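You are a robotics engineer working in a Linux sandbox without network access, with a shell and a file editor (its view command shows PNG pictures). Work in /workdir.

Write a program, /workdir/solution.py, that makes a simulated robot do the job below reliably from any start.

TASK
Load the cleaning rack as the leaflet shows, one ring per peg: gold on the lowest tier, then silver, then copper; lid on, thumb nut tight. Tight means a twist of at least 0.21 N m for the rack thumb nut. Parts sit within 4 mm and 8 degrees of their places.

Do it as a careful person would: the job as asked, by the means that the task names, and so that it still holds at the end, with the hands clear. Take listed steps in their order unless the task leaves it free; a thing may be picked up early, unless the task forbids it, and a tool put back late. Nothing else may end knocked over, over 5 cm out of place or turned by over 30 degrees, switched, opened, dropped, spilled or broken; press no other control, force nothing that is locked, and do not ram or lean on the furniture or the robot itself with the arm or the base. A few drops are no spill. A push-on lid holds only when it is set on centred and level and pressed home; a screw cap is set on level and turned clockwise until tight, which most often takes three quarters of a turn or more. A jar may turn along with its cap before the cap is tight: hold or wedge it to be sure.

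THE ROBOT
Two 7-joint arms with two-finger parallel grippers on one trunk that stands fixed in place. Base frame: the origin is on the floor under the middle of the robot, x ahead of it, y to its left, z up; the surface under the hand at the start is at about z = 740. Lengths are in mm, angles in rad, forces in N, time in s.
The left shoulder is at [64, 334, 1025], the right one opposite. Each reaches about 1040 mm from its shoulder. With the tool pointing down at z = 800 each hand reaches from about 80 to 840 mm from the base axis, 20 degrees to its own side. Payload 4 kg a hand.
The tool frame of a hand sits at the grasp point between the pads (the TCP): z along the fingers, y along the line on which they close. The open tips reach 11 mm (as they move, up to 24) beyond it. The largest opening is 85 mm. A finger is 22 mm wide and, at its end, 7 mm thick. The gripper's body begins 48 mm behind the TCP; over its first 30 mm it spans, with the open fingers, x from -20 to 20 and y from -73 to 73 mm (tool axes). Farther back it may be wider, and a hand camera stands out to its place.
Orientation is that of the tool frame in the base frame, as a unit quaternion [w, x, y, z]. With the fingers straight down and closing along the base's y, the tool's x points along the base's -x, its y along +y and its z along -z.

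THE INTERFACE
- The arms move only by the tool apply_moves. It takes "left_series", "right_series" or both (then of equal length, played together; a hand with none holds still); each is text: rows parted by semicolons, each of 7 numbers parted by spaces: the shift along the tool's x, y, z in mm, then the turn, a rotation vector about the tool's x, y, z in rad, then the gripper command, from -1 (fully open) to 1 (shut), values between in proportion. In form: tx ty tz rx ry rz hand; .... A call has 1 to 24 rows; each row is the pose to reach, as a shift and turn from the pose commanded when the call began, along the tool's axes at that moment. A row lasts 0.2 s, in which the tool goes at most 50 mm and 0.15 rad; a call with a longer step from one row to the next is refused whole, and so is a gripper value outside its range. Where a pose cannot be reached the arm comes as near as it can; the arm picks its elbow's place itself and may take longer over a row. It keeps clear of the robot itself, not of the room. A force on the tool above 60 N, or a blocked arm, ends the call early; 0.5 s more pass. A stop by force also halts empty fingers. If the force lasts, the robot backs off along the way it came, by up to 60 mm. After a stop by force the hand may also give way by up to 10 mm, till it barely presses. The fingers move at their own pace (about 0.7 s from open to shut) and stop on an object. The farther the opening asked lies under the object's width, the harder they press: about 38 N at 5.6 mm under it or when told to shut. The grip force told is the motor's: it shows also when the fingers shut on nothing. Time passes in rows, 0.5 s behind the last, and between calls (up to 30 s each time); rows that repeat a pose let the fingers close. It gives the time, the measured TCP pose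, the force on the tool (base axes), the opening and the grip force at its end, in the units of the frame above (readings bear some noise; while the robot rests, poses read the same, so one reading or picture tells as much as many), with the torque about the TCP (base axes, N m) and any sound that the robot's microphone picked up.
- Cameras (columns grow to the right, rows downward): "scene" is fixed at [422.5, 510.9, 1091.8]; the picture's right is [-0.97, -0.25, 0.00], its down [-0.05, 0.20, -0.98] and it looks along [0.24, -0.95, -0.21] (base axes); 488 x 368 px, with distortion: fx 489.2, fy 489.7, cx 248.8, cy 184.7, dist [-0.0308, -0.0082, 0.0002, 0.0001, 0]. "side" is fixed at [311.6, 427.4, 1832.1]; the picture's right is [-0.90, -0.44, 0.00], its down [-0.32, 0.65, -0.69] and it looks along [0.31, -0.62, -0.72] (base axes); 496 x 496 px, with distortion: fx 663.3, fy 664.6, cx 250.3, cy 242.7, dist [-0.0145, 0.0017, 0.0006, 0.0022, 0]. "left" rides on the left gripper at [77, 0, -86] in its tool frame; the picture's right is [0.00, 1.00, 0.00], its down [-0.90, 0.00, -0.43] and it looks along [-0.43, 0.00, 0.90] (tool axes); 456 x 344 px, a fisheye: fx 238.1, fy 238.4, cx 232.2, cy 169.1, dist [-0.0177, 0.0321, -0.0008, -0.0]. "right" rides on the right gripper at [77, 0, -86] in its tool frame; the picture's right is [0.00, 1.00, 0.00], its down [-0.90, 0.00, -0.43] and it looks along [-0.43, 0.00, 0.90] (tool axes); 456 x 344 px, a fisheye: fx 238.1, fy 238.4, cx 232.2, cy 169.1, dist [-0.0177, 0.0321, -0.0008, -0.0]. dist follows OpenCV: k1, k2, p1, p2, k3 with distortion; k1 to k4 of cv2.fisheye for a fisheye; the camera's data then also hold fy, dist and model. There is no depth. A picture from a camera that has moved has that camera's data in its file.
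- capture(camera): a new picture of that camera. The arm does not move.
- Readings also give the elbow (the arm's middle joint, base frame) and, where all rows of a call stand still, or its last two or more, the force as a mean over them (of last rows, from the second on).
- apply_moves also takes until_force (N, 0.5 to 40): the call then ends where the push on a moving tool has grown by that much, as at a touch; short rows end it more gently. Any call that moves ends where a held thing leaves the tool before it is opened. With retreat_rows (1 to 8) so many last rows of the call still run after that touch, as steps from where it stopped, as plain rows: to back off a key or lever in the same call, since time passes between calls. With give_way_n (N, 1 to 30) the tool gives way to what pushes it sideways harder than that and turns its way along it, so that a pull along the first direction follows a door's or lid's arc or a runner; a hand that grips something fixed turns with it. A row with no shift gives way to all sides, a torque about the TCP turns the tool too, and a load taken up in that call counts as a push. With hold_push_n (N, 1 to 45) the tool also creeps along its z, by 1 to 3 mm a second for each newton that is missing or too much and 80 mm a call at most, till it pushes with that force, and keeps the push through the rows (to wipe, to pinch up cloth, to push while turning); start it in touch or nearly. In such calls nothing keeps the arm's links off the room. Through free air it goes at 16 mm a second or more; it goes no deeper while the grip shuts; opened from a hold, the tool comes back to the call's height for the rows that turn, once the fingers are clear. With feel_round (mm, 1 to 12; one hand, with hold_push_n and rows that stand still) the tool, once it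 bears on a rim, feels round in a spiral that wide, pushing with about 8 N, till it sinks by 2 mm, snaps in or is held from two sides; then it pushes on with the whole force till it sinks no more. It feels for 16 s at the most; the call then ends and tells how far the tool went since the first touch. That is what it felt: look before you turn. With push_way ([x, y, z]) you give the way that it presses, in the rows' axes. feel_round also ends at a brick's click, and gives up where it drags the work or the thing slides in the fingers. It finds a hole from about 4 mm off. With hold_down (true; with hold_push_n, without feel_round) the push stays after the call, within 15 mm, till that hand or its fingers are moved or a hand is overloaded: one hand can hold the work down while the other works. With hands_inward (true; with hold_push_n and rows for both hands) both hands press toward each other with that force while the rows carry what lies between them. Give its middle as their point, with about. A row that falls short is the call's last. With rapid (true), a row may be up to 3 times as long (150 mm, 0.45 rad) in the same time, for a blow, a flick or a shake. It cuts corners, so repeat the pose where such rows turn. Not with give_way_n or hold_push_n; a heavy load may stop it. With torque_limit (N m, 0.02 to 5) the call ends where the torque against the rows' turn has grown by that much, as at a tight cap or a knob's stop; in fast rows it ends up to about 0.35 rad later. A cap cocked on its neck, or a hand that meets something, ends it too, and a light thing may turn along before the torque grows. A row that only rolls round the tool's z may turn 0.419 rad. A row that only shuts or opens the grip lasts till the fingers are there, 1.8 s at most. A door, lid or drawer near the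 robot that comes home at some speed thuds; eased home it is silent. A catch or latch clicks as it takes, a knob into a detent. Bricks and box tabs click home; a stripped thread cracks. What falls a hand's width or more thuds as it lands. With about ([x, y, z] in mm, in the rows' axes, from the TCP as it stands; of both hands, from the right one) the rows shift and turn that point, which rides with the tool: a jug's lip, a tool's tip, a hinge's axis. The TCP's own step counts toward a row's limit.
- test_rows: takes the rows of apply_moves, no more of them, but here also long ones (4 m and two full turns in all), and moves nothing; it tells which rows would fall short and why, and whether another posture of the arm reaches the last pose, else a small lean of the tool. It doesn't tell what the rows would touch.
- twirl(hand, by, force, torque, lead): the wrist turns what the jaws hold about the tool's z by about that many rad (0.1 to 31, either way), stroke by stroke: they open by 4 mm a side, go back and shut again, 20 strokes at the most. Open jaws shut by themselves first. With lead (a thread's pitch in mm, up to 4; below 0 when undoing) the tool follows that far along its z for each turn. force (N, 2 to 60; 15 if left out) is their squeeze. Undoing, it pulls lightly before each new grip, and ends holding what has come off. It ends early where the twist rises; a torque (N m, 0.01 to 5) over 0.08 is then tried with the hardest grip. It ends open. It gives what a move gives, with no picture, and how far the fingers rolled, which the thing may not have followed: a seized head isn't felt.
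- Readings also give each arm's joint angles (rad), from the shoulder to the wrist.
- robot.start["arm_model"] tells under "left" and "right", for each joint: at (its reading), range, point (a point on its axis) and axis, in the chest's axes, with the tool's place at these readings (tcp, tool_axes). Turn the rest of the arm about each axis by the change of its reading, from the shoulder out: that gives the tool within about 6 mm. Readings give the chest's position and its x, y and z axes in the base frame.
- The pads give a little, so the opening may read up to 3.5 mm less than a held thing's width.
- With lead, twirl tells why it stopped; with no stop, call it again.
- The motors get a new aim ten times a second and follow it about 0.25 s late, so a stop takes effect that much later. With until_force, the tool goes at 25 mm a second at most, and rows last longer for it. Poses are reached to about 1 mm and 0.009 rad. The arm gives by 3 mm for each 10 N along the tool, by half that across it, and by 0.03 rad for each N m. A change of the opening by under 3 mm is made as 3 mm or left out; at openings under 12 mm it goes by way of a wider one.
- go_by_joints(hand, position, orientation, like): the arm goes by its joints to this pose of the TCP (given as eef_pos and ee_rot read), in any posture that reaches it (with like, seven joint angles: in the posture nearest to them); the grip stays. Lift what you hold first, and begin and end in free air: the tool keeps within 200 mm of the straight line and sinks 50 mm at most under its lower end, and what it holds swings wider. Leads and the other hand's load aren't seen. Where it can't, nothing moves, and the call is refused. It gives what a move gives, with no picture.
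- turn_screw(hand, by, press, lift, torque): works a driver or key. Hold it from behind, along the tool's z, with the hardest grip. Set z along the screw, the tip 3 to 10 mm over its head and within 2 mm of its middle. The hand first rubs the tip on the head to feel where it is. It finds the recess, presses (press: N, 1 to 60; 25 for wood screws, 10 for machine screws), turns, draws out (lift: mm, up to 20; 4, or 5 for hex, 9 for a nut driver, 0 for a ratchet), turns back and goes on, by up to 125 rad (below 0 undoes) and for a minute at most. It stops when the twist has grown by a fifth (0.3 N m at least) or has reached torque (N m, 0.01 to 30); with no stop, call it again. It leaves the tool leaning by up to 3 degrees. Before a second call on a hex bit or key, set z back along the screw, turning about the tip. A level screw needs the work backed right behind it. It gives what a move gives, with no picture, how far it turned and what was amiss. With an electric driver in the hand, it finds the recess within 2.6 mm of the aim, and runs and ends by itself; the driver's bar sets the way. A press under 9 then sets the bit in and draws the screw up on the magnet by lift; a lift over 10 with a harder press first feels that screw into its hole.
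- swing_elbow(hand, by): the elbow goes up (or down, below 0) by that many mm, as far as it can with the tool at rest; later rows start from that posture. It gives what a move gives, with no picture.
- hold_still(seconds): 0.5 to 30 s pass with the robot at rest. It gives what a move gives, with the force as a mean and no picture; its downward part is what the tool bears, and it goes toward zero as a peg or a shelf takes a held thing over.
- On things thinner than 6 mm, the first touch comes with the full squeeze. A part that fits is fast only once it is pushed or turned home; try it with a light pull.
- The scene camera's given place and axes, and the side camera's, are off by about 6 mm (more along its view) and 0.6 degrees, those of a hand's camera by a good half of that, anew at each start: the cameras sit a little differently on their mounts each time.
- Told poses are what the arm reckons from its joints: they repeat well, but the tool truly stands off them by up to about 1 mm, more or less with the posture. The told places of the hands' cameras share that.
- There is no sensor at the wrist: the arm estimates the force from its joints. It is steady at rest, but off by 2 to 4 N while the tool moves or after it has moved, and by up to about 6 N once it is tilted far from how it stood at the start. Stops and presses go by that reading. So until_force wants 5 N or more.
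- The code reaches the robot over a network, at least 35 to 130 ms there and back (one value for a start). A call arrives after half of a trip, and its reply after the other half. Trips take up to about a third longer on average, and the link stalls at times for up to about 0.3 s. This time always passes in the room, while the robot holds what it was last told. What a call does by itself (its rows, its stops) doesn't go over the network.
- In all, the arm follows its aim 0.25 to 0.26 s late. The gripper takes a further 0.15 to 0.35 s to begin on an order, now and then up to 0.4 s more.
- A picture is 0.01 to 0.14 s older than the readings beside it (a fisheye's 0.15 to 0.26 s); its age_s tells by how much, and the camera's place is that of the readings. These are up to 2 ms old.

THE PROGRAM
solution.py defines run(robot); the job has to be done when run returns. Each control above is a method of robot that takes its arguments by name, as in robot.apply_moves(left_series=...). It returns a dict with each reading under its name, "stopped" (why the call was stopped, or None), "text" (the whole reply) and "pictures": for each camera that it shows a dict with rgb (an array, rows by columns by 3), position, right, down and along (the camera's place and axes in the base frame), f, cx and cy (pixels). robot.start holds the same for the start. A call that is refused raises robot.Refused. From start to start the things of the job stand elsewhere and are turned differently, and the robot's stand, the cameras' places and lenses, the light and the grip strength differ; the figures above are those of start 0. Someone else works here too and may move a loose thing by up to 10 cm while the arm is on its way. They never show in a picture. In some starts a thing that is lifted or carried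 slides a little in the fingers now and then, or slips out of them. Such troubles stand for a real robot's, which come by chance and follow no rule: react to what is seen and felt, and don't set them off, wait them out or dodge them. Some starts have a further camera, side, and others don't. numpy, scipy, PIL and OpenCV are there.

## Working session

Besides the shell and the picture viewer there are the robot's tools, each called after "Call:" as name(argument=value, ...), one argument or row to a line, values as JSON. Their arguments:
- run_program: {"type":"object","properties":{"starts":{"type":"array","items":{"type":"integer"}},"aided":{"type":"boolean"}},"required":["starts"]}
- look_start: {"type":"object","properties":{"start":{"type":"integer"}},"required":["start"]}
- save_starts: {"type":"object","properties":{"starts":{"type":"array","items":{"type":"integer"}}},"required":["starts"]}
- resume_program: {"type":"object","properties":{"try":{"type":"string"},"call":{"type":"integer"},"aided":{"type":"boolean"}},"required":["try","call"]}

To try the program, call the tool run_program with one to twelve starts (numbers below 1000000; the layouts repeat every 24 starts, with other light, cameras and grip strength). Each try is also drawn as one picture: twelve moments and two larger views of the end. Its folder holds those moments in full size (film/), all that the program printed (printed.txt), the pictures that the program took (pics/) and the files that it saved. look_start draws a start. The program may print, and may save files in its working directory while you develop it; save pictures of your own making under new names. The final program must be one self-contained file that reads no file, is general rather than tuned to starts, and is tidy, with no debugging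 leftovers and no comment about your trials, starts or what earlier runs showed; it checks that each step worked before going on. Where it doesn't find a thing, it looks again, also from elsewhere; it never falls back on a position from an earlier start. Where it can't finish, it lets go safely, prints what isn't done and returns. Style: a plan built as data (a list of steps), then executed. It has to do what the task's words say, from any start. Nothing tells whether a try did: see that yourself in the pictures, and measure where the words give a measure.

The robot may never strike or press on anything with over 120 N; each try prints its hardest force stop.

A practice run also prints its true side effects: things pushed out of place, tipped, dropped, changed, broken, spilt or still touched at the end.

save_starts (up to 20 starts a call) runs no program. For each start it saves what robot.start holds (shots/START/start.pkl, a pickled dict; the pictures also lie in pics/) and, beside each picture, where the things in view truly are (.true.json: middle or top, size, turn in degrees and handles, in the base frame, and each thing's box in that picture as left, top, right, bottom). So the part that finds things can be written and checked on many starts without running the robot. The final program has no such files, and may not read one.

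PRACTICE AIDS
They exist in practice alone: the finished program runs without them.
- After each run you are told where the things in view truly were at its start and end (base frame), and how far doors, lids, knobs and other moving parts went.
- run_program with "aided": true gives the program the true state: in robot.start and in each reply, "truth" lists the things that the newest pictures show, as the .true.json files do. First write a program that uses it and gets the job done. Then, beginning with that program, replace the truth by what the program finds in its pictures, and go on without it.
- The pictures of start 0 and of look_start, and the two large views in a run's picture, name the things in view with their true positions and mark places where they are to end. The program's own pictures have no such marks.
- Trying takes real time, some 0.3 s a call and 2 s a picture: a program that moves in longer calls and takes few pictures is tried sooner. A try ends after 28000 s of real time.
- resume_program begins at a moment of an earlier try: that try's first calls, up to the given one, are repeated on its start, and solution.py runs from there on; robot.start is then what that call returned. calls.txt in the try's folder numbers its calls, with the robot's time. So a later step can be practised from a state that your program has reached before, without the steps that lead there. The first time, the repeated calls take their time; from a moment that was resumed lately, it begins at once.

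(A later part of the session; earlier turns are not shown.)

```bash
cd /workdir && cmp solution.py versions_final_a.py && echo same && wc -l solution.py && python3 -m py_compile solution.py && ls runs | tail -5 && grep -n -i -E "open\(|pickle|truth|imwrite|\.save\(" solution.py | head
```

```text
same
1116 solution.py
047_start4023
047_start4025
047_start4027
047_start4029
047_start4031
457:    def open(self, opening):
758:        hand.open(grasp.width + grasp.spread)
767:        hand.open(0)
775:        self.hand.open(min(self.hand.opening + spread, 85))
892:        hand.open(40)
959:        hand.open(grasp.width + grasp.spread)
1037:        hand.open(45)
1042:            hand.open(0)
1047:            hand.open(45)
```

Call:
run_program(
  starts=[5016,5018,5020,5022,5024,5026,5028,5030,5032,5034,5036,5038],
  aided=false,
)

```text
start 5016: the program ran to its end; ended at 900 s after 467 calls; force stops 0; side effects: none; picture: runs/048_start5016/film.png
truly, at the start (base frame, mm): cleaning rack stand middle [784.0, -379.0, 807.0], turned 85.0 degrees; peg tier middle [579.0, -580.0, 756.0], turned -89.0 degrees; plain gold ring middle [640.0, -178.0, 760.0], turned -90.0 degrees; plain gold ring middle [696.0, -282.0, 760.0], turned -88.0 degrees; plain gold ring middle [750.0, -230.0, 760.0], turned -90.0 degrees; peg tier middle [705.0, -545.0, 756.0], turned -65.0 degrees; plain silver ring middle [640.0, -230.0, 760.0], turned -90.0 degrees; plain silver ring middle [695.0, -178.0, 760.0], turned -90.0 degrees; plain silver ring middle [750.0, -282.0, 760.0], turned -90.0 degrees; peg tier middle [820.0, -545.0, 756.0], turned -40.0 degrees; plain copper ring middle [640.0, -282.0, 760.0], turned -90.0 degrees; plain copper ring middle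 [695.0, -230.0, 760.0], turned -90.0 degrees; plain copper ring middle [750.0, -178.0, 760.0], turned -90.0 degrees; rack lid middle [635.0, -384.0, 749.0], turned 94.0 degrees; rack thumb nut middle [568.0, -275.0, 749.0], turned -124.0 degrees; rouge bar middle [585.0, -65.0, 767.0], turned -96.0 degrees
truly, at the end (base frame, mm): cleaning rack stand middle [739.0, -375.0, 807.0], turned 83.0 degrees; peg tier middle [739.0, -374.0, 829.0], turned -161.0 degrees; plain gold ring middle [770.0, -379.0, 759.0], turned 85.0 degrees; plain gold ring middle [719.0, -399.0, 759.0], turned -39.0 degrees; plain gold ring middle [727.0, -346.0, 759.0], turned -157.0 degrees; peg tier middle [739.0, -375.0, 798.0], turned -159.0 degrees; plain silver ring middle [728.0, -345.0, 790.0], turned -155.0 degrees; plain silver ring middle [770.0, -378.0, 790.0], turned 83.0 degrees; plain silver ring middle [719.0, -399.0, 790.0], turned -38.0 degrees; peg tier middle [738.0, -374.0, 767.0], turned 82.0 degrees; plain copper ring middle [770.0, -380.0, 821.0], turned 29.0 degrees; plain copper ring middle [730.0, -345.0, 821.0], turned 155.0 degrees; plain copper ring middle [719.0, -398.0, 821.0], turned -87.0 degrees; rack lid middle [739.0, -375.0, 853.0], turned 78.0 degrees; rack thumb nut middle [739.0, -375.0, 871.0], turned -158.0 degrees; rouge bar middle [585.0, -65.0, 767.0], turned -96.0 degrees
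The rack is loaded and the nut took 0.33 N m.

start 5018: the program ran to its end; ended at 878 s after 448 calls; force stops 0; side effects: none; picture: runs/048_start5018/film.png
truly, at the start (base frame, mm): cleaning rack stand middle [742.0, -329.0, 807.0], turned 141.0 degrees; peg tier middle [555.0, -467.0, 756.0], turned -62.0 degrees; plain gold ring middle [640.0, -128.0, 760.0], turned -90.0 degrees; plain gold ring middle [695.0, -232.0, 760.0], turned -90.0 degrees; plain gold ring middle [749.0, -179.0, 760.0], turned -86.0 degrees; peg tier middle [689.0, -506.0, 756.0], turned -73.0 degrees; plain silver ring middle [640.0, -180.0, 760.0], turned -90.0 degrees; plain silver ring middle [695.0, -128.0, 760.0], turned -90.0 degrees; plain silver ring middle [750.0, -232.0, 760.0], turned -90.0 degrees; peg tier middle [820.0, -495.0, 756.0], turned -40.0 degrees; plain copper ring middle [640.0, -232.0, 760.0], turned -90.0 degrees; plain copper ring middle [695.0, -180.0, 760.0], turned -90.0 degrees; plain copper ring middle [750.0, -128.0, 760.0], turned -90.0 degrees; rack lid middle [568.0, -323.0, 749.0], turned 22.0 degrees; rack thumb nut middle [556.0, -207.0, 749.0], turned 140.0 degrees; transformer cover middle [565.0, -670.0, 766.0], turned -90.0 degrees
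truly, at the end (base frame, mm): cleaning rack stand middle [737.0, -330.0, 807.0], turned 141.0 degrees; peg tier middle [737.0, -330.0, 829.0], turned -153.0 degrees; plain gold ring middle [722.0, -302.0, 759.0], turned 162.0 degrees; plain gold ring middle [723.0, -358.0, 759.0], turned -32.0 degrees; plain gold ring middle [768.0, -329.0, 759.0], turned 91.0 degrees; peg tier middle [737.0, -330.0, 798.0], turned 88.0 degrees; plain silver ring middle [721.0, -357.0, 790.0], turned -29.0 degrees; plain silver ring middle [769.0, -332.0, 790.0], turned 40.0 degrees; plain silver ring middle [723.0, -302.0, 790.0], turned -108.0 degrees; peg tier middle [737.0, -330.0, 767.0], turned -149.0 degrees; plain copper ring middle [720.0, -355.0, 821.0], turned -71.0 degrees; plain copper ring middle [769.0, -332.0, 821.0], turned 39.0 degrees; plain copper ring middle [722.0, -302.0, 821.0], turned 161.0 degrees; rack lid middle [737.0, -330.0, 853.0], turned 27.0 degrees; rack thumb nut middle [737.0, -330.0, 871.0], turned 85.0 degrees; transformer cover middle [565.0, -670.0, 766.0], turned -90.0 degrees
The rack is loaded and the nut took 0.32 N m.

start 5020: the program ran to its end; ended at 891 s after 461 calls; force stops 0; side effects: none; picture: runs/048_start5020/film.png
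truly, at the start (base frame, mm): cleaning rack stand middle [782.0, -314.0, 807.0], turned 100.0 degrees; peg tier middle [540.0, -540.0, 756.0], turned 131.0 degrees; plain gold ring middle [640.0, -128.0, 760.0], turned -90.0 degrees; plain gold ring middle [695.0, -232.0, 760.0], turned -90.0 degrees; plain gold ring middle [730.0, -176.0, 756.0], turned -93.0 degrees; peg tier middle [688.0, -446.0, 756.0], turned -72.0 degrees; plain silver ring middle [640.0, -180.0, 760.0], turned -90.0 degrees; plain silver ring middle [695.0, -128.0, 760.0], turned -90.0 degrees; plain silver ring middle [750.0, -232.0, 760.0], turned -90.0 degrees; peg tier middle [820.0, -495.0, 756.0], turned -40.0 degrees; plain copper ring middle [640.0, -232.0, 760.0], turned -90.0 degrees; plain copper ring middle [695.0, -180.0, 760.0], turned -90.0 degrees; plain copper ring middle [750.0, -128.0, 760.0], turned -90.0 degrees; rack lid middle [538.0, -312.0, 749.0], turned -62.0 degrees; rack thumb nut middle [551.0, -196.0, 749.0], turned 115.0 degrees; rouge bar middle [585.0, -15.0, 767.0], turned -96.0 degrees
truly, at the end (base frame, mm): cleaning rack stand middle [742.0, -323.0, 807.0], turned 101.0 degrees; peg tier middle [742.0, -322.0, 829.0], turned 90.0 degrees; plain gold ring middle [726.0, -295.0, 759.0], turned -145.0 degrees; plain gold ring middle [774.0, -321.0, 759.0], turned 93.0 degrees; plain gold ring middle [727.0, -349.0, 759.0], turned -15.0 degrees; peg tier middle [742.0, -322.0, 767.0], turned -148.0 degrees; plain silver ring middle [726.0, -295.0, 790.0], turned -146.0 degrees; plain silver ring middle [728.0, -349.0, 790.0], turned -76.0 degrees; plain silver ring middle [774.0, -321.0, 790.0], turned 137.0 degrees; peg tier middle [742.0, -322.0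, 798.0], turned -149.0 degrees; plain copper ring middle [726.0, -348.0, 821.0], turned -79.0 degrees; plain copper ring middle [726.0, -296.0, 821.0], turned 167.0 degrees; plain copper ring middle [774.0, -321.0, 821.0], turned 45.0 degrees; rack lid middle [742.0, -322.0, 853.0], turned -90.0 degrees; rack thumb nut middle [742.0, -323.0, 871.0], turned 76.0 degrees; transformer cover middle [565.0, -670.0, 766.0], turned -90.0 degrees
The rack is loaded and the nut took 0.32 N m.

start 5022: the program ran to its end; ended at 883 s after 448 calls; force stops 0; side effects: none; picture: runs/048_start5022/film.png
truly, at the start (base frame, mm): cleaning rack stand middle [726.0, -393.0, 807.0], turned -107.0 degrees; peg tier middle [528.0, -530.0, 756.0], turned -77.0 degrees; plain gold ring middle [640.0, -178.0, 760.0], turned -90.0 degrees; plain gold ring middle [695.0, -282.0, 760.0], turned -90.0 degrees; plain gold ring middle [750.0, -230.0, 760.0], turned -90.0 degrees; peg tier middle [672.0, -532.0, 756.0], turned -80.0 degrees; plain silver ring middle [640.0, -230.0, 760.0], turned -90.0 degrees; plain silver ring middle [695.0, -178.0, 760.0], turned -90.0 degrees; plain silver ring middle [750.0, -282.0, 760.0], turned -90.0 degrees; peg tier middle [815.0, -589.0, 756.0], turned -29.0 degrees; plain copper ring middle [640.0, -282.0, 760.0], turned -90.0 degrees; plain copper ring middle [695.0, -230.0, 760.0], turned -90.0 degrees; plain copper ring middle [750.0, -178.0, 760.0], turned -90.0 degrees; rack lid middle [583.0, -386.0, 749.0], turned -61.0 degrees; rack thumb nut middle [829.0, -292.0, 749.0], turned -67.0 degrees; transformer cover middle [565.0, -720.0, 766.0], turned -90.0 degrees
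truly, at the end (base frame, mm): cleaning rack stand middle [724.0, -394.0, 807.0], turned -111.0 degrees; peg tier middle [724.0, -394.0, 829.0], turned 82.0 degrees; plain gold ring middle [755.0, -397.0, 759.0], turned 85.0 degrees; plain gold ring middle [705.0, -418.0, 759.0], turned -41.0 degrees; plain gold ring middle [712.0, -366.0, 759.0], turned -158.0 degrees; peg tier middle [724.0, -394.0, 767.0], turned -158.0 degrees; plain silver ring middle [704.0, -418.0, 790.0], turned -34.0 degrees; plain silver ring middle [755.0, -400.0, 790.0], turned 81.0 degrees; plain silver ring middle [713.0, -365.0, 790.0], turned -113.0 degrees; peg tier middle [724.0, -394.0, 798.0], turned 82.0 degrees; plain copper ring middle [754.0, -400.0, 821.0], turned 32.0 degrees; plain copper ring middle [704.0, -418.0, 821.0], turned -83.0 degrees; plain copper ring middle [711.0, -366.0, 821.0], turned -160.0 degrees; rack lid middle [724.0, -395.0, 853.0], turned -41.0 degrees; rack thumb nut middle [724.0, -394.0, 871.0], turned -86.0 degrees; rouge bar middle [585.0, -65.0, 767.0], turned -96.0 degrees
The rack is loaded and the nut took 0.36 N m.

start 5024: the program ran to its end; ended at 949 s after 499 calls; force stops 0; side effects: none; picture: runs/048_start5024/film.png
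truly, at the start (base frame, mm): cleaning rack stand middle [707.0, -356.0, 807.0], turned 9.0 degrees; peg tier middle [567.0, -422.0, 756.0], turned -119.0 degrees; plain gold ring middle [640.0, -128.0, 760.0], turned -90.0 degrees; plain gold ring middle [695.0, -232.0, 760.0], turned -90.0 degrees; plain gold ring middle [750.0, -180.0, 760.0], turned -90.0 degrees; peg tier middle [705.0, -495.0, 756.0], turned -65.0 degrees; plain silver ring middle [640.0, -180.0, 760.0], turned -90.0 degrees; plain silver ring middle [695.0, -128.0, 760.0], turned -90.0 degrees; plain silver ring middle [750.0, -232.0, 760.0], turned -90.0 degrees; peg tier middle [820.0, -495.0, 756.0], turned -40.0 degrees; plain copper ring middle [640.0, -232.0, 760.0], turned -90.0 degrees; plain copper ring middle [695.0, -181.0, 760.0], turned -72.0 degrees; plain copper ring middle [750.0, -128.0, 760.0], turned -90.0 degrees; rack lid middle [542.0, -262.0, 749.0], turned 155.0 degrees; rack thumb nut middle [819.0, -264.0, 749.0], turned 101.0 degrees; rouge bar middle [585.0, -15.0, 767.0], turned -96.0 degrees
truly, at the end (base frame, mm): cleaning rack stand middle [713.0, -359.0, 807.0], turned 1.0 degrees; peg tier middle [713.0, -359.0, 829.0], turned 83.0 degrees; plain gold ring middle [692.0, -384.0, 759.0], turned -88.0 degrees; plain gold ring middle [743.0, -365.0, 759.0], turned 79.0 degrees; plain gold ring middle [703.0, -331.0, 759.0], turned 153.0 degrees; peg tier middle [712.0, -359.0, 767.0], turned -161.0 degrees; plain silver ring middle [702.0, -330.0, 790.0], turned -154.0 degrees; plain silver ring middle [744.0, -365.0, 790.0], turned 80.0 degrees; plain silver ring middle [692.0, -383.0, 790.0], turned -35.0 degrees; peg tier middle [713.0, -359.0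, 798.0], turned -162.0 degrees; plain copper ring middle [744.0, -364.0, 821.0], turned 37.0 degrees; plain copper ring middle [700.0, -332.0, 821.0], turned 174.0 degrees; plain copper ring middle [694.0, -385.0, 821.0], turned -83.0 degrees; rack lid middle [713.0, -359.0, 853.0], turned 148.0 degrees; rack thumb nut middle [713.0, -359.0, 871.0], turned 88.0 degrees; transformer cover middle [565.0, -670.0, 766.0], turned -90.0 degrees
tier 3 on the rod: not yet (the tier is not where it was)
The rack is loaded and the nut took 0.34 N m.

start 5026: the program ran to its end; ended at 930 s after 477 calls; force stops 0; side effects: none; picture: runs/048_start5026/film.png
truly, at the start (base frame, mm): cleaning rack stand middle [722.0, -375.0, 807.0], turned -140.0 degrees; peg tier middle [560.0, -605.0, 756.0], turned 54.0 degrees; plain gold ring middle [640.0, -178.0, 760.0], turned -90.0 degrees; plain gold ring middle [695.0, -282.0, 760.0], turned -90.0 degrees; plain gold ring middle [750.0, -230.0, 760.0], turned -90.0 degrees; peg tier middle [705.0, -545.0, 756.0], turned -65.0 degrees; plain silver ring middle [640.0, -230.0, 760.0], turned -90.0 degrees; plain silver ring middle [695.0, -178.0, 760.0], turned -90.0 degrees; plain silver ring middle [750.0, -282.0, 760.0], turned -90.0 degrees; peg tier middle [820.0, -545.0, 756.0], turned -40.0 degrees; plain copper ring middle [640.0, -282.0, 760.0], turned -90.0 degrees; plain copper ring middle [695.0, -230.0, 760.0], turned -90.0 degrees; plain copper ring middle [750.0, -178.0, 760.0], turned -90.0 degrees; rack lid middle [587.0, -404.0, 749.0], turned -96.0 degrees; rack thumb nut middle [547.0, -273.0, 749.0], turned -131.0 degrees; rouge bar middle [585.0, -65.0, 767.0], turned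 -96.0 degrees
truly, at the end (base frame, mm): cleaning rack stand middle [714.0, -373.0, 807.0], turned -144.0 degrees; peg tier middle [714.0, -373.0, 798.0], turned -37.0 degrees; plain gold ring middle [746.0, -376.0, 759.0], turned 86.0 degrees; plain gold ring middle [702.0, -345.0, 759.0], turned -160.0 degrees; plain gold ring middle [695.0, -398.0, 759.0], turned -46.0 degrees; peg tier middle [714.0, -373.0, 767.0], turned -157.0 degrees; plain silver ring middle [702.0, -344.0, 790.0], turned -151.0 degrees; plain silver ring middle [746.0, -376.0, 790.0], turned 40.0 degrees; plain silver ring middle [695.0, -398.0, 790.0], turned 8.0 degrees; peg tier middle [714.0, -373.0, 829.0], turned -155.0 degrees; plain copper ring middle [696.0, -398.0, 821.0], turned 10.0 degrees; plain copper ring middle [701.0, -345.0, 821.0], turned -155.0 degrees; plain copper ring middle [746.0, -374.0, 821.0], turned 39.0 degrees; rack lid middle [714.0, -373.0, 853.0], turned -96.0 degrees; rack thumb nut middle [714.0, -373.0, 871.0], turned -165.0 degrees; rouge bar middle [585.0, -65.0, 767.0], turned -96.0 degrees
tier 3 on the rod: not yet (the tier is not where it was)
The rack is loaded and the nut took 0.28 N m.

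start 5028: the program ran to its end; ended at 897 s after 472 calls; force stops 0; side effects: none; picture: runs/048_start5028/film.png
truly, at the start (base frame, mm): cleaning rack stand middle [751.0, -370.0, 807.0], turned 67.0 degrees; peg tier middle [573.0, -506.0, 756.0], turned -92.0 degrees; plain gold ring middle [640.0, -178.0, 760.0], turned -90.0 degrees; plain gold ring middle [695.0, -282.0, 760.0], turned -90.0 degrees; plain gold ring middle [750.0, -230.0, 760.0], turned -90.0 degrees; peg tier middle [697.0, -534.0, 756.0], turned -71.0 degrees; plain silver ring middle [640.0, -230.0, 760.0], turned -90.0 degrees; plain silver ring middle [695.0, -178.0, 760.0], turned -90.0 degrees; plain silver ring middle [750.0, -282.0, 760.0], turned -90.0 degrees; peg tier middle [820.0, -545.0, 756.0], turned -40.0 degrees; plain copper ring middle [640.0, -282.0, 760.0], turned -90.0 degrees; plain copper ring middle [695.0, -230.0, 760.0], turned -90.0 degrees; plain copper ring middle [750.0, -178.0, 760.0], turned -90.0 degrees; rack lid middle [569.0, -369.0, 749.0], turned -103.0 degrees; rack thumb nut middle [550.0, -253.0, 749.0], turned -8.0 degrees; transformer cover middle [565.0, -720.0, 766.0], turned -90.0 degrees
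truly, at the end (base frame, mm): cleaning rack stand middle [743.0, -376.0, 807.0], turned 67.0 degrees; peg tier middle [743.0, -376.0, 829.0], turned 88.0 degrees; plain gold ring middle [726.0, -402.0, 759.0], turned -26.0 degrees; plain gold ring middle [774.0, -378.0, 759.0], turned 85.0 degrees; plain gold ring middle [729.0, -348.0, 759.0], turned -153.0 degrees; peg tier middle [743.0, -376.0, 767.0], turned -153.0 degrees; plain silver ring middle [725.0, -403.0, 790.0], turned -30.0 degrees; plain silver ring middle [773.0, -379.0, 790.0], turned 88.0 degrees; plain silver ring middle [729.0, -348.0, 790.0], turned -101.0 degrees; peg tier middle [743.0, -376.0, 798.0], turned 88.0 degrees; plain copper ring middle [727.0, -403.0, 821.0], turned -79.0 degrees; plain copper ring middle [728.0, -349.0, 821.0], turned 163.0 degrees; plain copper ring middle [774.0, -379.0, 821.0], turned 42.0 degrees; rack lid middle [743.0, -376.0, 853.0], turned -92.0 degrees; rack thumb nut middle [743.0, -376.0, 871.0], turned -46.0 degrees; rouge bar middle [585.0, -65.0, 767.0], turned -96.0 degrees
The rack is loaded and the nut took 0.30 N m.

start 5030: the program ran to its end; ended at 908 s after 477 calls; force stops 0; side effects: none; picture: runs/048_start5030/film.png
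truly, at the start (base frame, mm): cleaning rack stand middle [765.0, -343.0, 807.0], turned -118.0 degrees; peg tier middle [564.0, -518.0, 756.0], turned -84.0 degrees; plain gold ring middle [640.0, -128.0, 760.0], turned -90.0 degrees; plain gold ring middle [695.0, -232.0, 760.0], turned -90.0 degrees; plain gold ring middle [750.0, -180.0, 760.0], turned -90.0 degrees; peg tier middle [697.0, -539.0, 756.0], turned -65.0 degrees; plain silver ring middle [640.0, -180.0, 760.0], turned -90.0 degrees; plain silver ring middle [695.0, -128.0, 760.0], turned -90.0 degrees; plain silver ring middle [750.0, -232.0, 760.0], turned -90.0 degrees; peg tier middle [820.0, -505.0, 756.0], turned -34.0 degrees; plain copper ring middle [640.0, -232.0, 760.0], turned -90.0 degrees; plain copper ring middle [695.0, -180.0, 760.0], turned -90.0 degrees; plain copper ring middle [750.0, -128.0, 760.0], turned -90.0 degrees; rack lid middle [553.0, -347.0, 749.0], turned -39.0 degrees; rack thumb nut middle [541.0, -225.0, 749.0], turned 82.0 degrees; rouge bar middle [585.0, -15.0, 767.0], turned -96.0 degrees
truly, at the end (base frame, mm): cleaning rack stand middle [745.0, -344.0, 807.0], turned -119.0 degrees; peg tier middle [745.0, -344.0, 829.0], turned 88.0 degrees; plain gold ring middle [777.0, -345.0, 759.0], turned 40.0 degrees; plain gold ring middle [728.0, -370.0, 759.0], turned -34.0 degrees; plain gold ring middle [730.0, -317.0, 759.0], turned -158.0 degrees; peg tier middle [745.0, -344.0, 798.0], turned -152.0 degrees; plain silver ring middle [731.0, -316.0, 790.0], turned -150.0 degrees; plain silver ring middle [777.0, -344.0, 790.0], turned 43.0 degrees; plain silver ring middle [729.0, -371.0, 790.0], turned -28.0 degrees; peg tier middle [745.0, -344.0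, 767.0], turned -153.0 degrees; plain copper ring middle [729.0, -318.0, 821.0], turned 163.0 degrees; plain copper ring middle [728.0, -371.0, 821.0], turned -75.0 degrees; plain copper ring middle [775.0, -346.0, 821.0], turned 43.0 degrees; rack lid middle [745.0, -344.0, 853.0], turned -31.0 degrees; rack thumb nut middle [745.0, -344.0, 871.0], turned 47.0 degrees; transformer cover middle [565.0, -670.0, 766.0], turned -90.0 degrees
The rack is loaded and the nut took 0.31 N m.

start 5032: the program ran to its end; ended at 883 s after 460 calls; force stops 0; side effects: none; picture: runs/048_start5032/film.png
truly, at the start (base frame, mm): cleaning rack stand middle [750.0, -380.0, 807.0], turned 131.0 degrees; peg tier middle [570.0, -593.0, 756.0], turned 13.0 degrees; plain gold ring middle [640.0, -178.0, 760.0], turned -90.0 degrees; plain gold ring middle [695.0, -282.0, 760.0], turned -90.0 degrees; plain gold ring middle [750.0, -230.0, 760.0], turned -90.0 degrees; peg tier middle [704.0, -528.0, 756.0], turned -70.0 degrees; plain silver ring middle [640.0, -230.0, 760.0], turned -90.0 degrees; plain silver ring middle [695.0, -178.0, 760.0], turned -90.0 degrees; plain silver ring middle [750.0, -282.0, 760.0], turned -90.0 degrees; peg tier middle [820.0, -545.0, 756.0], turned -40.0 degrees; plain copper ring middle [640.0, -282.0, 760.0], turned -90.0 degrees; plain copper ring middle [695.0, -230.0, 760.0], turned -90.0 degrees; plain copper ring middle [750.0, -178.0, 760.0], turned -90.0 degrees; rack lid middle [566.0, -438.0, 749.0], turned -129.0 degrees; rack thumb nut middle [542.0, -268.0, 749.0], turned 109.0 degrees; transformer cover middle [565.0, -720.0, 766.0], turned -90.0 degrees
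truly, at the end (base frame, mm): cleaning rack stand middle [744.0, -377.0, 807.0], turned 127.0 degrees; peg tier middle [744.0, -377.0, 829.0], turned -156.0 degrees; plain gold ring middle [732.0, -348.0, 759.0], turned -156.0 degrees; plain gold ring middle [726.0, -401.0, 759.0], turned -39.0 degrees; plain gold ring middle [776.0, -381.0, 759.0], turned 84.0 degrees; peg tier middle [745.0, -377.0, 767.0], turned -157.0 degrees; plain silver ring middle [725.0, -401.0, 790.0], turned -37.0 degrees; plain silver ring middle [776.0, -381.0, 790.0], turned 85.0 degrees; plain silver ring middle [732.0, -348.0, 790.0], turned -111.0 degrees; peg tier middle [744.0, -376.0, 798.0], turned 83.0 degrees; plain copper ring middle [776.0, -381.0, 821.0], turned 35.0 degrees; plain copper ring middle [726.0, -402.0, 821.0], turned -81.0 degrees; plain copper ring middle [732.0, -349.0, 821.0], turned 160.0 degrees; rack lid middle [744.0, -377.0, 853.0], turned -95.0 degrees; rack thumb nut middle [744.0, -377.0, 871.0], turned 63.0 degrees; rouge bar middle [585.0, -65.0, 767.0], turned -96.0 degrees
The rack is loaded and the nut took 0.34 N m.

start 5034: the program ran to its end; ended at 914 s after 459 calls; force stops 0; side effects: none; picture: runs/048_start5034/film.png
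truly, at the start (base frame, mm): cleaning rack stand middle [770.0, -440.0, 807.0], turned 114.0 degrees; peg tier middle [563.0, -563.0, 756.0], turned -127.0 degrees; plain gold ring middle [640.0, -228.0, 760.0], turned -90.0 degrees; plain gold ring middle [695.0, -332.0, 760.0], turned -90.0 degrees; plain gold ring middle [750.0, -280.0, 760.0], turned -90.0 degrees; peg tier middle [705.0, -595.0, 756.0], turned -65.0 degrees; plain silver ring middle [640.0, -280.0, 760.0], turned -90.0 degrees; plain silver ring middle [695.0, -228.0, 760.0], turned -90.0 degrees; plain silver ring middle [750.0, -332.0, 760.0], turned -90.0 degrees; peg tier middle [820.0, -595.0, 756.0], turned -40.0 degrees; plain copper ring middle [640.0, -332.0, 760.0], turned -90.0 degrees; plain copper ring middle [695.0, -280.0, 760.0], turned -90.0 degrees; plain copper ring middle [750.0, -228.0, 760.0], turned -90.0 degrees; rack lid middle [555.0, -417.0, 749.0], turned 117.0 degrees; rack thumb nut middle [532.0, -262.0, 749.0], turned 120.0 degrees; rouge bar middle [585.0, -115.0, 767.0], turned -96.0 degrees
truly, at the end (base frame, mm): cleaning rack stand middle [733.0, -434.0, 807.0], turned 114.0 degrees; peg tier middle [733.0, -434.0, 829.0], turned 71.0 degrees; plain gold ring middle [724.0, -405.0, 759.0], turned -158.0 degrees; plain gold ring middle [713.0, -457.0, 759.0], turned -45.0 degrees; plain gold ring middle [764.0, -439.0, 759.0], turned 80.0 degrees; peg tier middle [733.0, -434.0, 798.0], turned -162.0 degrees; plain silver ring middle [763.0, -440.0, 790.0], turned 81.0 degrees; plain silver ring middle [724.0, -404.0, 790.0], turned -157.0 degrees; plain silver ring middle [712.0, -457.0, 790.0], turned -46.0 degrees; peg tier middle [733.0, -434.0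, 767.0], turned -161.0 degrees; plain copper ring middle [763.0, -443.0, 821.0], turned 24.0 degrees; plain copper ring middle [727.0, -404.0, 821.0], turned -168.0 degrees; plain copper ring middle [709.0, -454.0, 821.0], turned -93.0 degrees; rack lid middle [733.0, -434.0, 853.0], turned 132.0 degrees; rack thumb nut middle [733.0, -434.0, 871.0], turned 69.0 degrees; rouge bar middle [585.0, -115.0, 767.0], turned -96.0 degrees
The rack is loaded and the nut took 0.32 N m.

start 5036: the program ran to its end; ended at 925 s after 467 calls; force stops 0; side effects: none; picture: runs/048_start5036/film.png
truly, at the start (base frame, mm): cleaning rack stand middle [772.0, -447.0, 807.0], turned -108.0 degrees; peg tier middle [576.0, -623.0, 756.0], turned 6.0 degrees; plain gold ring middle [640.0, -228.0, 760.0], turned -90.0 degrees; plain gold ring middle [695.0, -332.0, 760.0], turned -90.0 degrees; plain gold ring middle [750.0, -280.0, 760.0], turned -90.0 degrees; peg tier middle [705.0, -595.0, 756.0], turned -65.0 degrees; plain silver ring middle [640.0, -280.0, 760.0], turned -90.0 degrees; plain silver ring middle [695.0, -228.0, 760.0], turned -90.0 degrees; plain silver ring middle [750.0, -332.0, 760.0], turned -90.0 degrees; peg tier middle [820.0, -595.0, 756.0], turned -40.0 degrees; plain copper ring middle [640.0, -332.0, 760.0], turned -90.0 degrees; plain copper ring middle [695.0, -280.0, 760.0], turned -90.0 degrees; plain copper ring middle [750.0, -228.0, 760.0], turned -90.0 degrees; rack lid middle [633.0, -448.0, 749.0], turned 149.0 degrees; rack thumb nut middle [552.0, -277.0, 749.0], turned -99.0 degrees; rouge bar middle [585.0, -115.0, 767.0], turned -96.0 degrees
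truly, at the end (base frame, mm): cleaning rack stand middle [735.0, -451.0, 807.0], turned -115.0 degrees; peg tier middle [735.0, -451.0, 829.0], turned -45.0 degrees; plain gold ring middle [713.0, -473.0, 759.0], turned -94.0 degrees; plain gold ring middle [727.0, -420.0, 759.0], turned -170.0 degrees; plain gold ring middle [765.0, -459.0, 759.0], turned 73.0 degrees; peg tier middle [735.0, -451.0, 798.0], turned -166.0 degrees; plain silver ring middle [765.0, -459.0, 790.0], turned 25.0 degrees; plain silver ring middle [726.0, -421.0, 790.0], turned -166.0 degrees; plain silver ring middle [712.0, -473.0, 790.0], turned -46.0 degrees; peg tier middle [735.0, -451.0, 767.0], turned -165.0 degrees; plain copper ring middle [765.0, -460.0, 821.0], turned 19.0 degrees; plain copper ring middle [726.0, -422.0, 821.0], turned 151.0 degrees; plain copper ring middle [712.0, -474.0, 821.0], turned -92.0 degrees; rack lid middle [735.0, -451.0, 853.0], turned 135.0 degrees; rack thumb nut middle [735.0, -451.0, 871.0], turned -145.0 degrees; rouge bar middle [585.0, -115.0, 767.0], turned -96.0 degrees
The rack is loaded and the nut took 0.30 N m.

start 5038: the program ran to its end; ended at 900 s after 462 calls; force stops 0; side effects: none; picture: runs/048_start5038/film.png
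truly, at the start (base frame, mm): cleaning rack stand middle [771.0, -347.0, 807.0], turned 54.0 degrees; peg tier middle [554.0, -510.0, 756.0], turned -104.0 degrees; plain gold ring middle [640.0, -128.0, 760.0], turned -90.0 degrees; plain gold ring middle [695.0, -232.0, 760.0], turned -90.0 degrees; plain gold ring middle [749.0, -181.0, 760.0], turned -86.0 degrees; peg tier middle [682.0, -507.0, 756.0], turned -80.0 degrees; plain silver ring middle [640.0, -180.0, 760.0], turned -90.0 degrees; plain silver ring middle [695.0, -127.0, 760.0], turned -85.0 degrees; plain silver ring middle [750.0, -232.0, 760.0], turned -90.0 degrees; peg tier middle [813.0, -519.0, 756.0], turned -35.0 degrees; plain copper ring middle [640.0, -232.0, 760.0], turned -90.0 degrees; plain copper ring middle [695.0, -181.0, 760.0], turned -87.0 degrees; plain copper ring middle [750.0, -128.0, 760.0], turned -90.0 degrees; rack lid middle [585.0, -378.0, 749.0], turned 150.0 degrees; rack thumb nut middle [532.0, -201.0, 749.0], turned -17.0 degrees; transformer cover middle [565.0, -670.0, 766.0], turned -90.0 degrees
truly, at the end (base frame, mm): cleaning rack stand middle [740.0, -348.0, 807.0], turned 53.0 degrees; peg tier middle [740.0, -348.0, 829.0], turned -154.0 degrees; plain gold ring middle [725.0, -321.0, 759.0], turned 159.0 degrees; plain gold ring middle [771.0, -350.0, 759.0], turned 85.0 degrees; plain gold ring middle [722.0, -374.0, 759.0], turned -30.0 degrees; peg tier middle [739.0, -348.0, 798.0], turned 86.0 degrees; plain silver ring middle [771.0, -351.0, 790.0], turned 87.0 degrees; plain silver ring middle [726.0, -320.0, 790.0], turned -151.0 degrees; plain silver ring middle [722.0, -374.0, 790.0], turned -35.0 degrees; peg tier middle [740.0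, -348.0, 767.0], turned 88.0 degrees; plain copper ring middle [771.0, -350.0, 821.0], turned 39.0 degrees; plain copper ring middle [726.0, -321.0, 821.0], turned 160.0 degrees; plain copper ring middle [721.0, -374.0, 821.0], turned -80.0 degrees; rack lid middle [740.0, -348.0, 853.0], turned 146.0 degrees; rack thumb nut middle [740.0, -348.0, 871.0], turned -60.0 degrees; transformer cover middle [565.0, -670.0, 766.0], turned -90.0 degrees
The rack is loaded and the nut took 0.30 N m.
```

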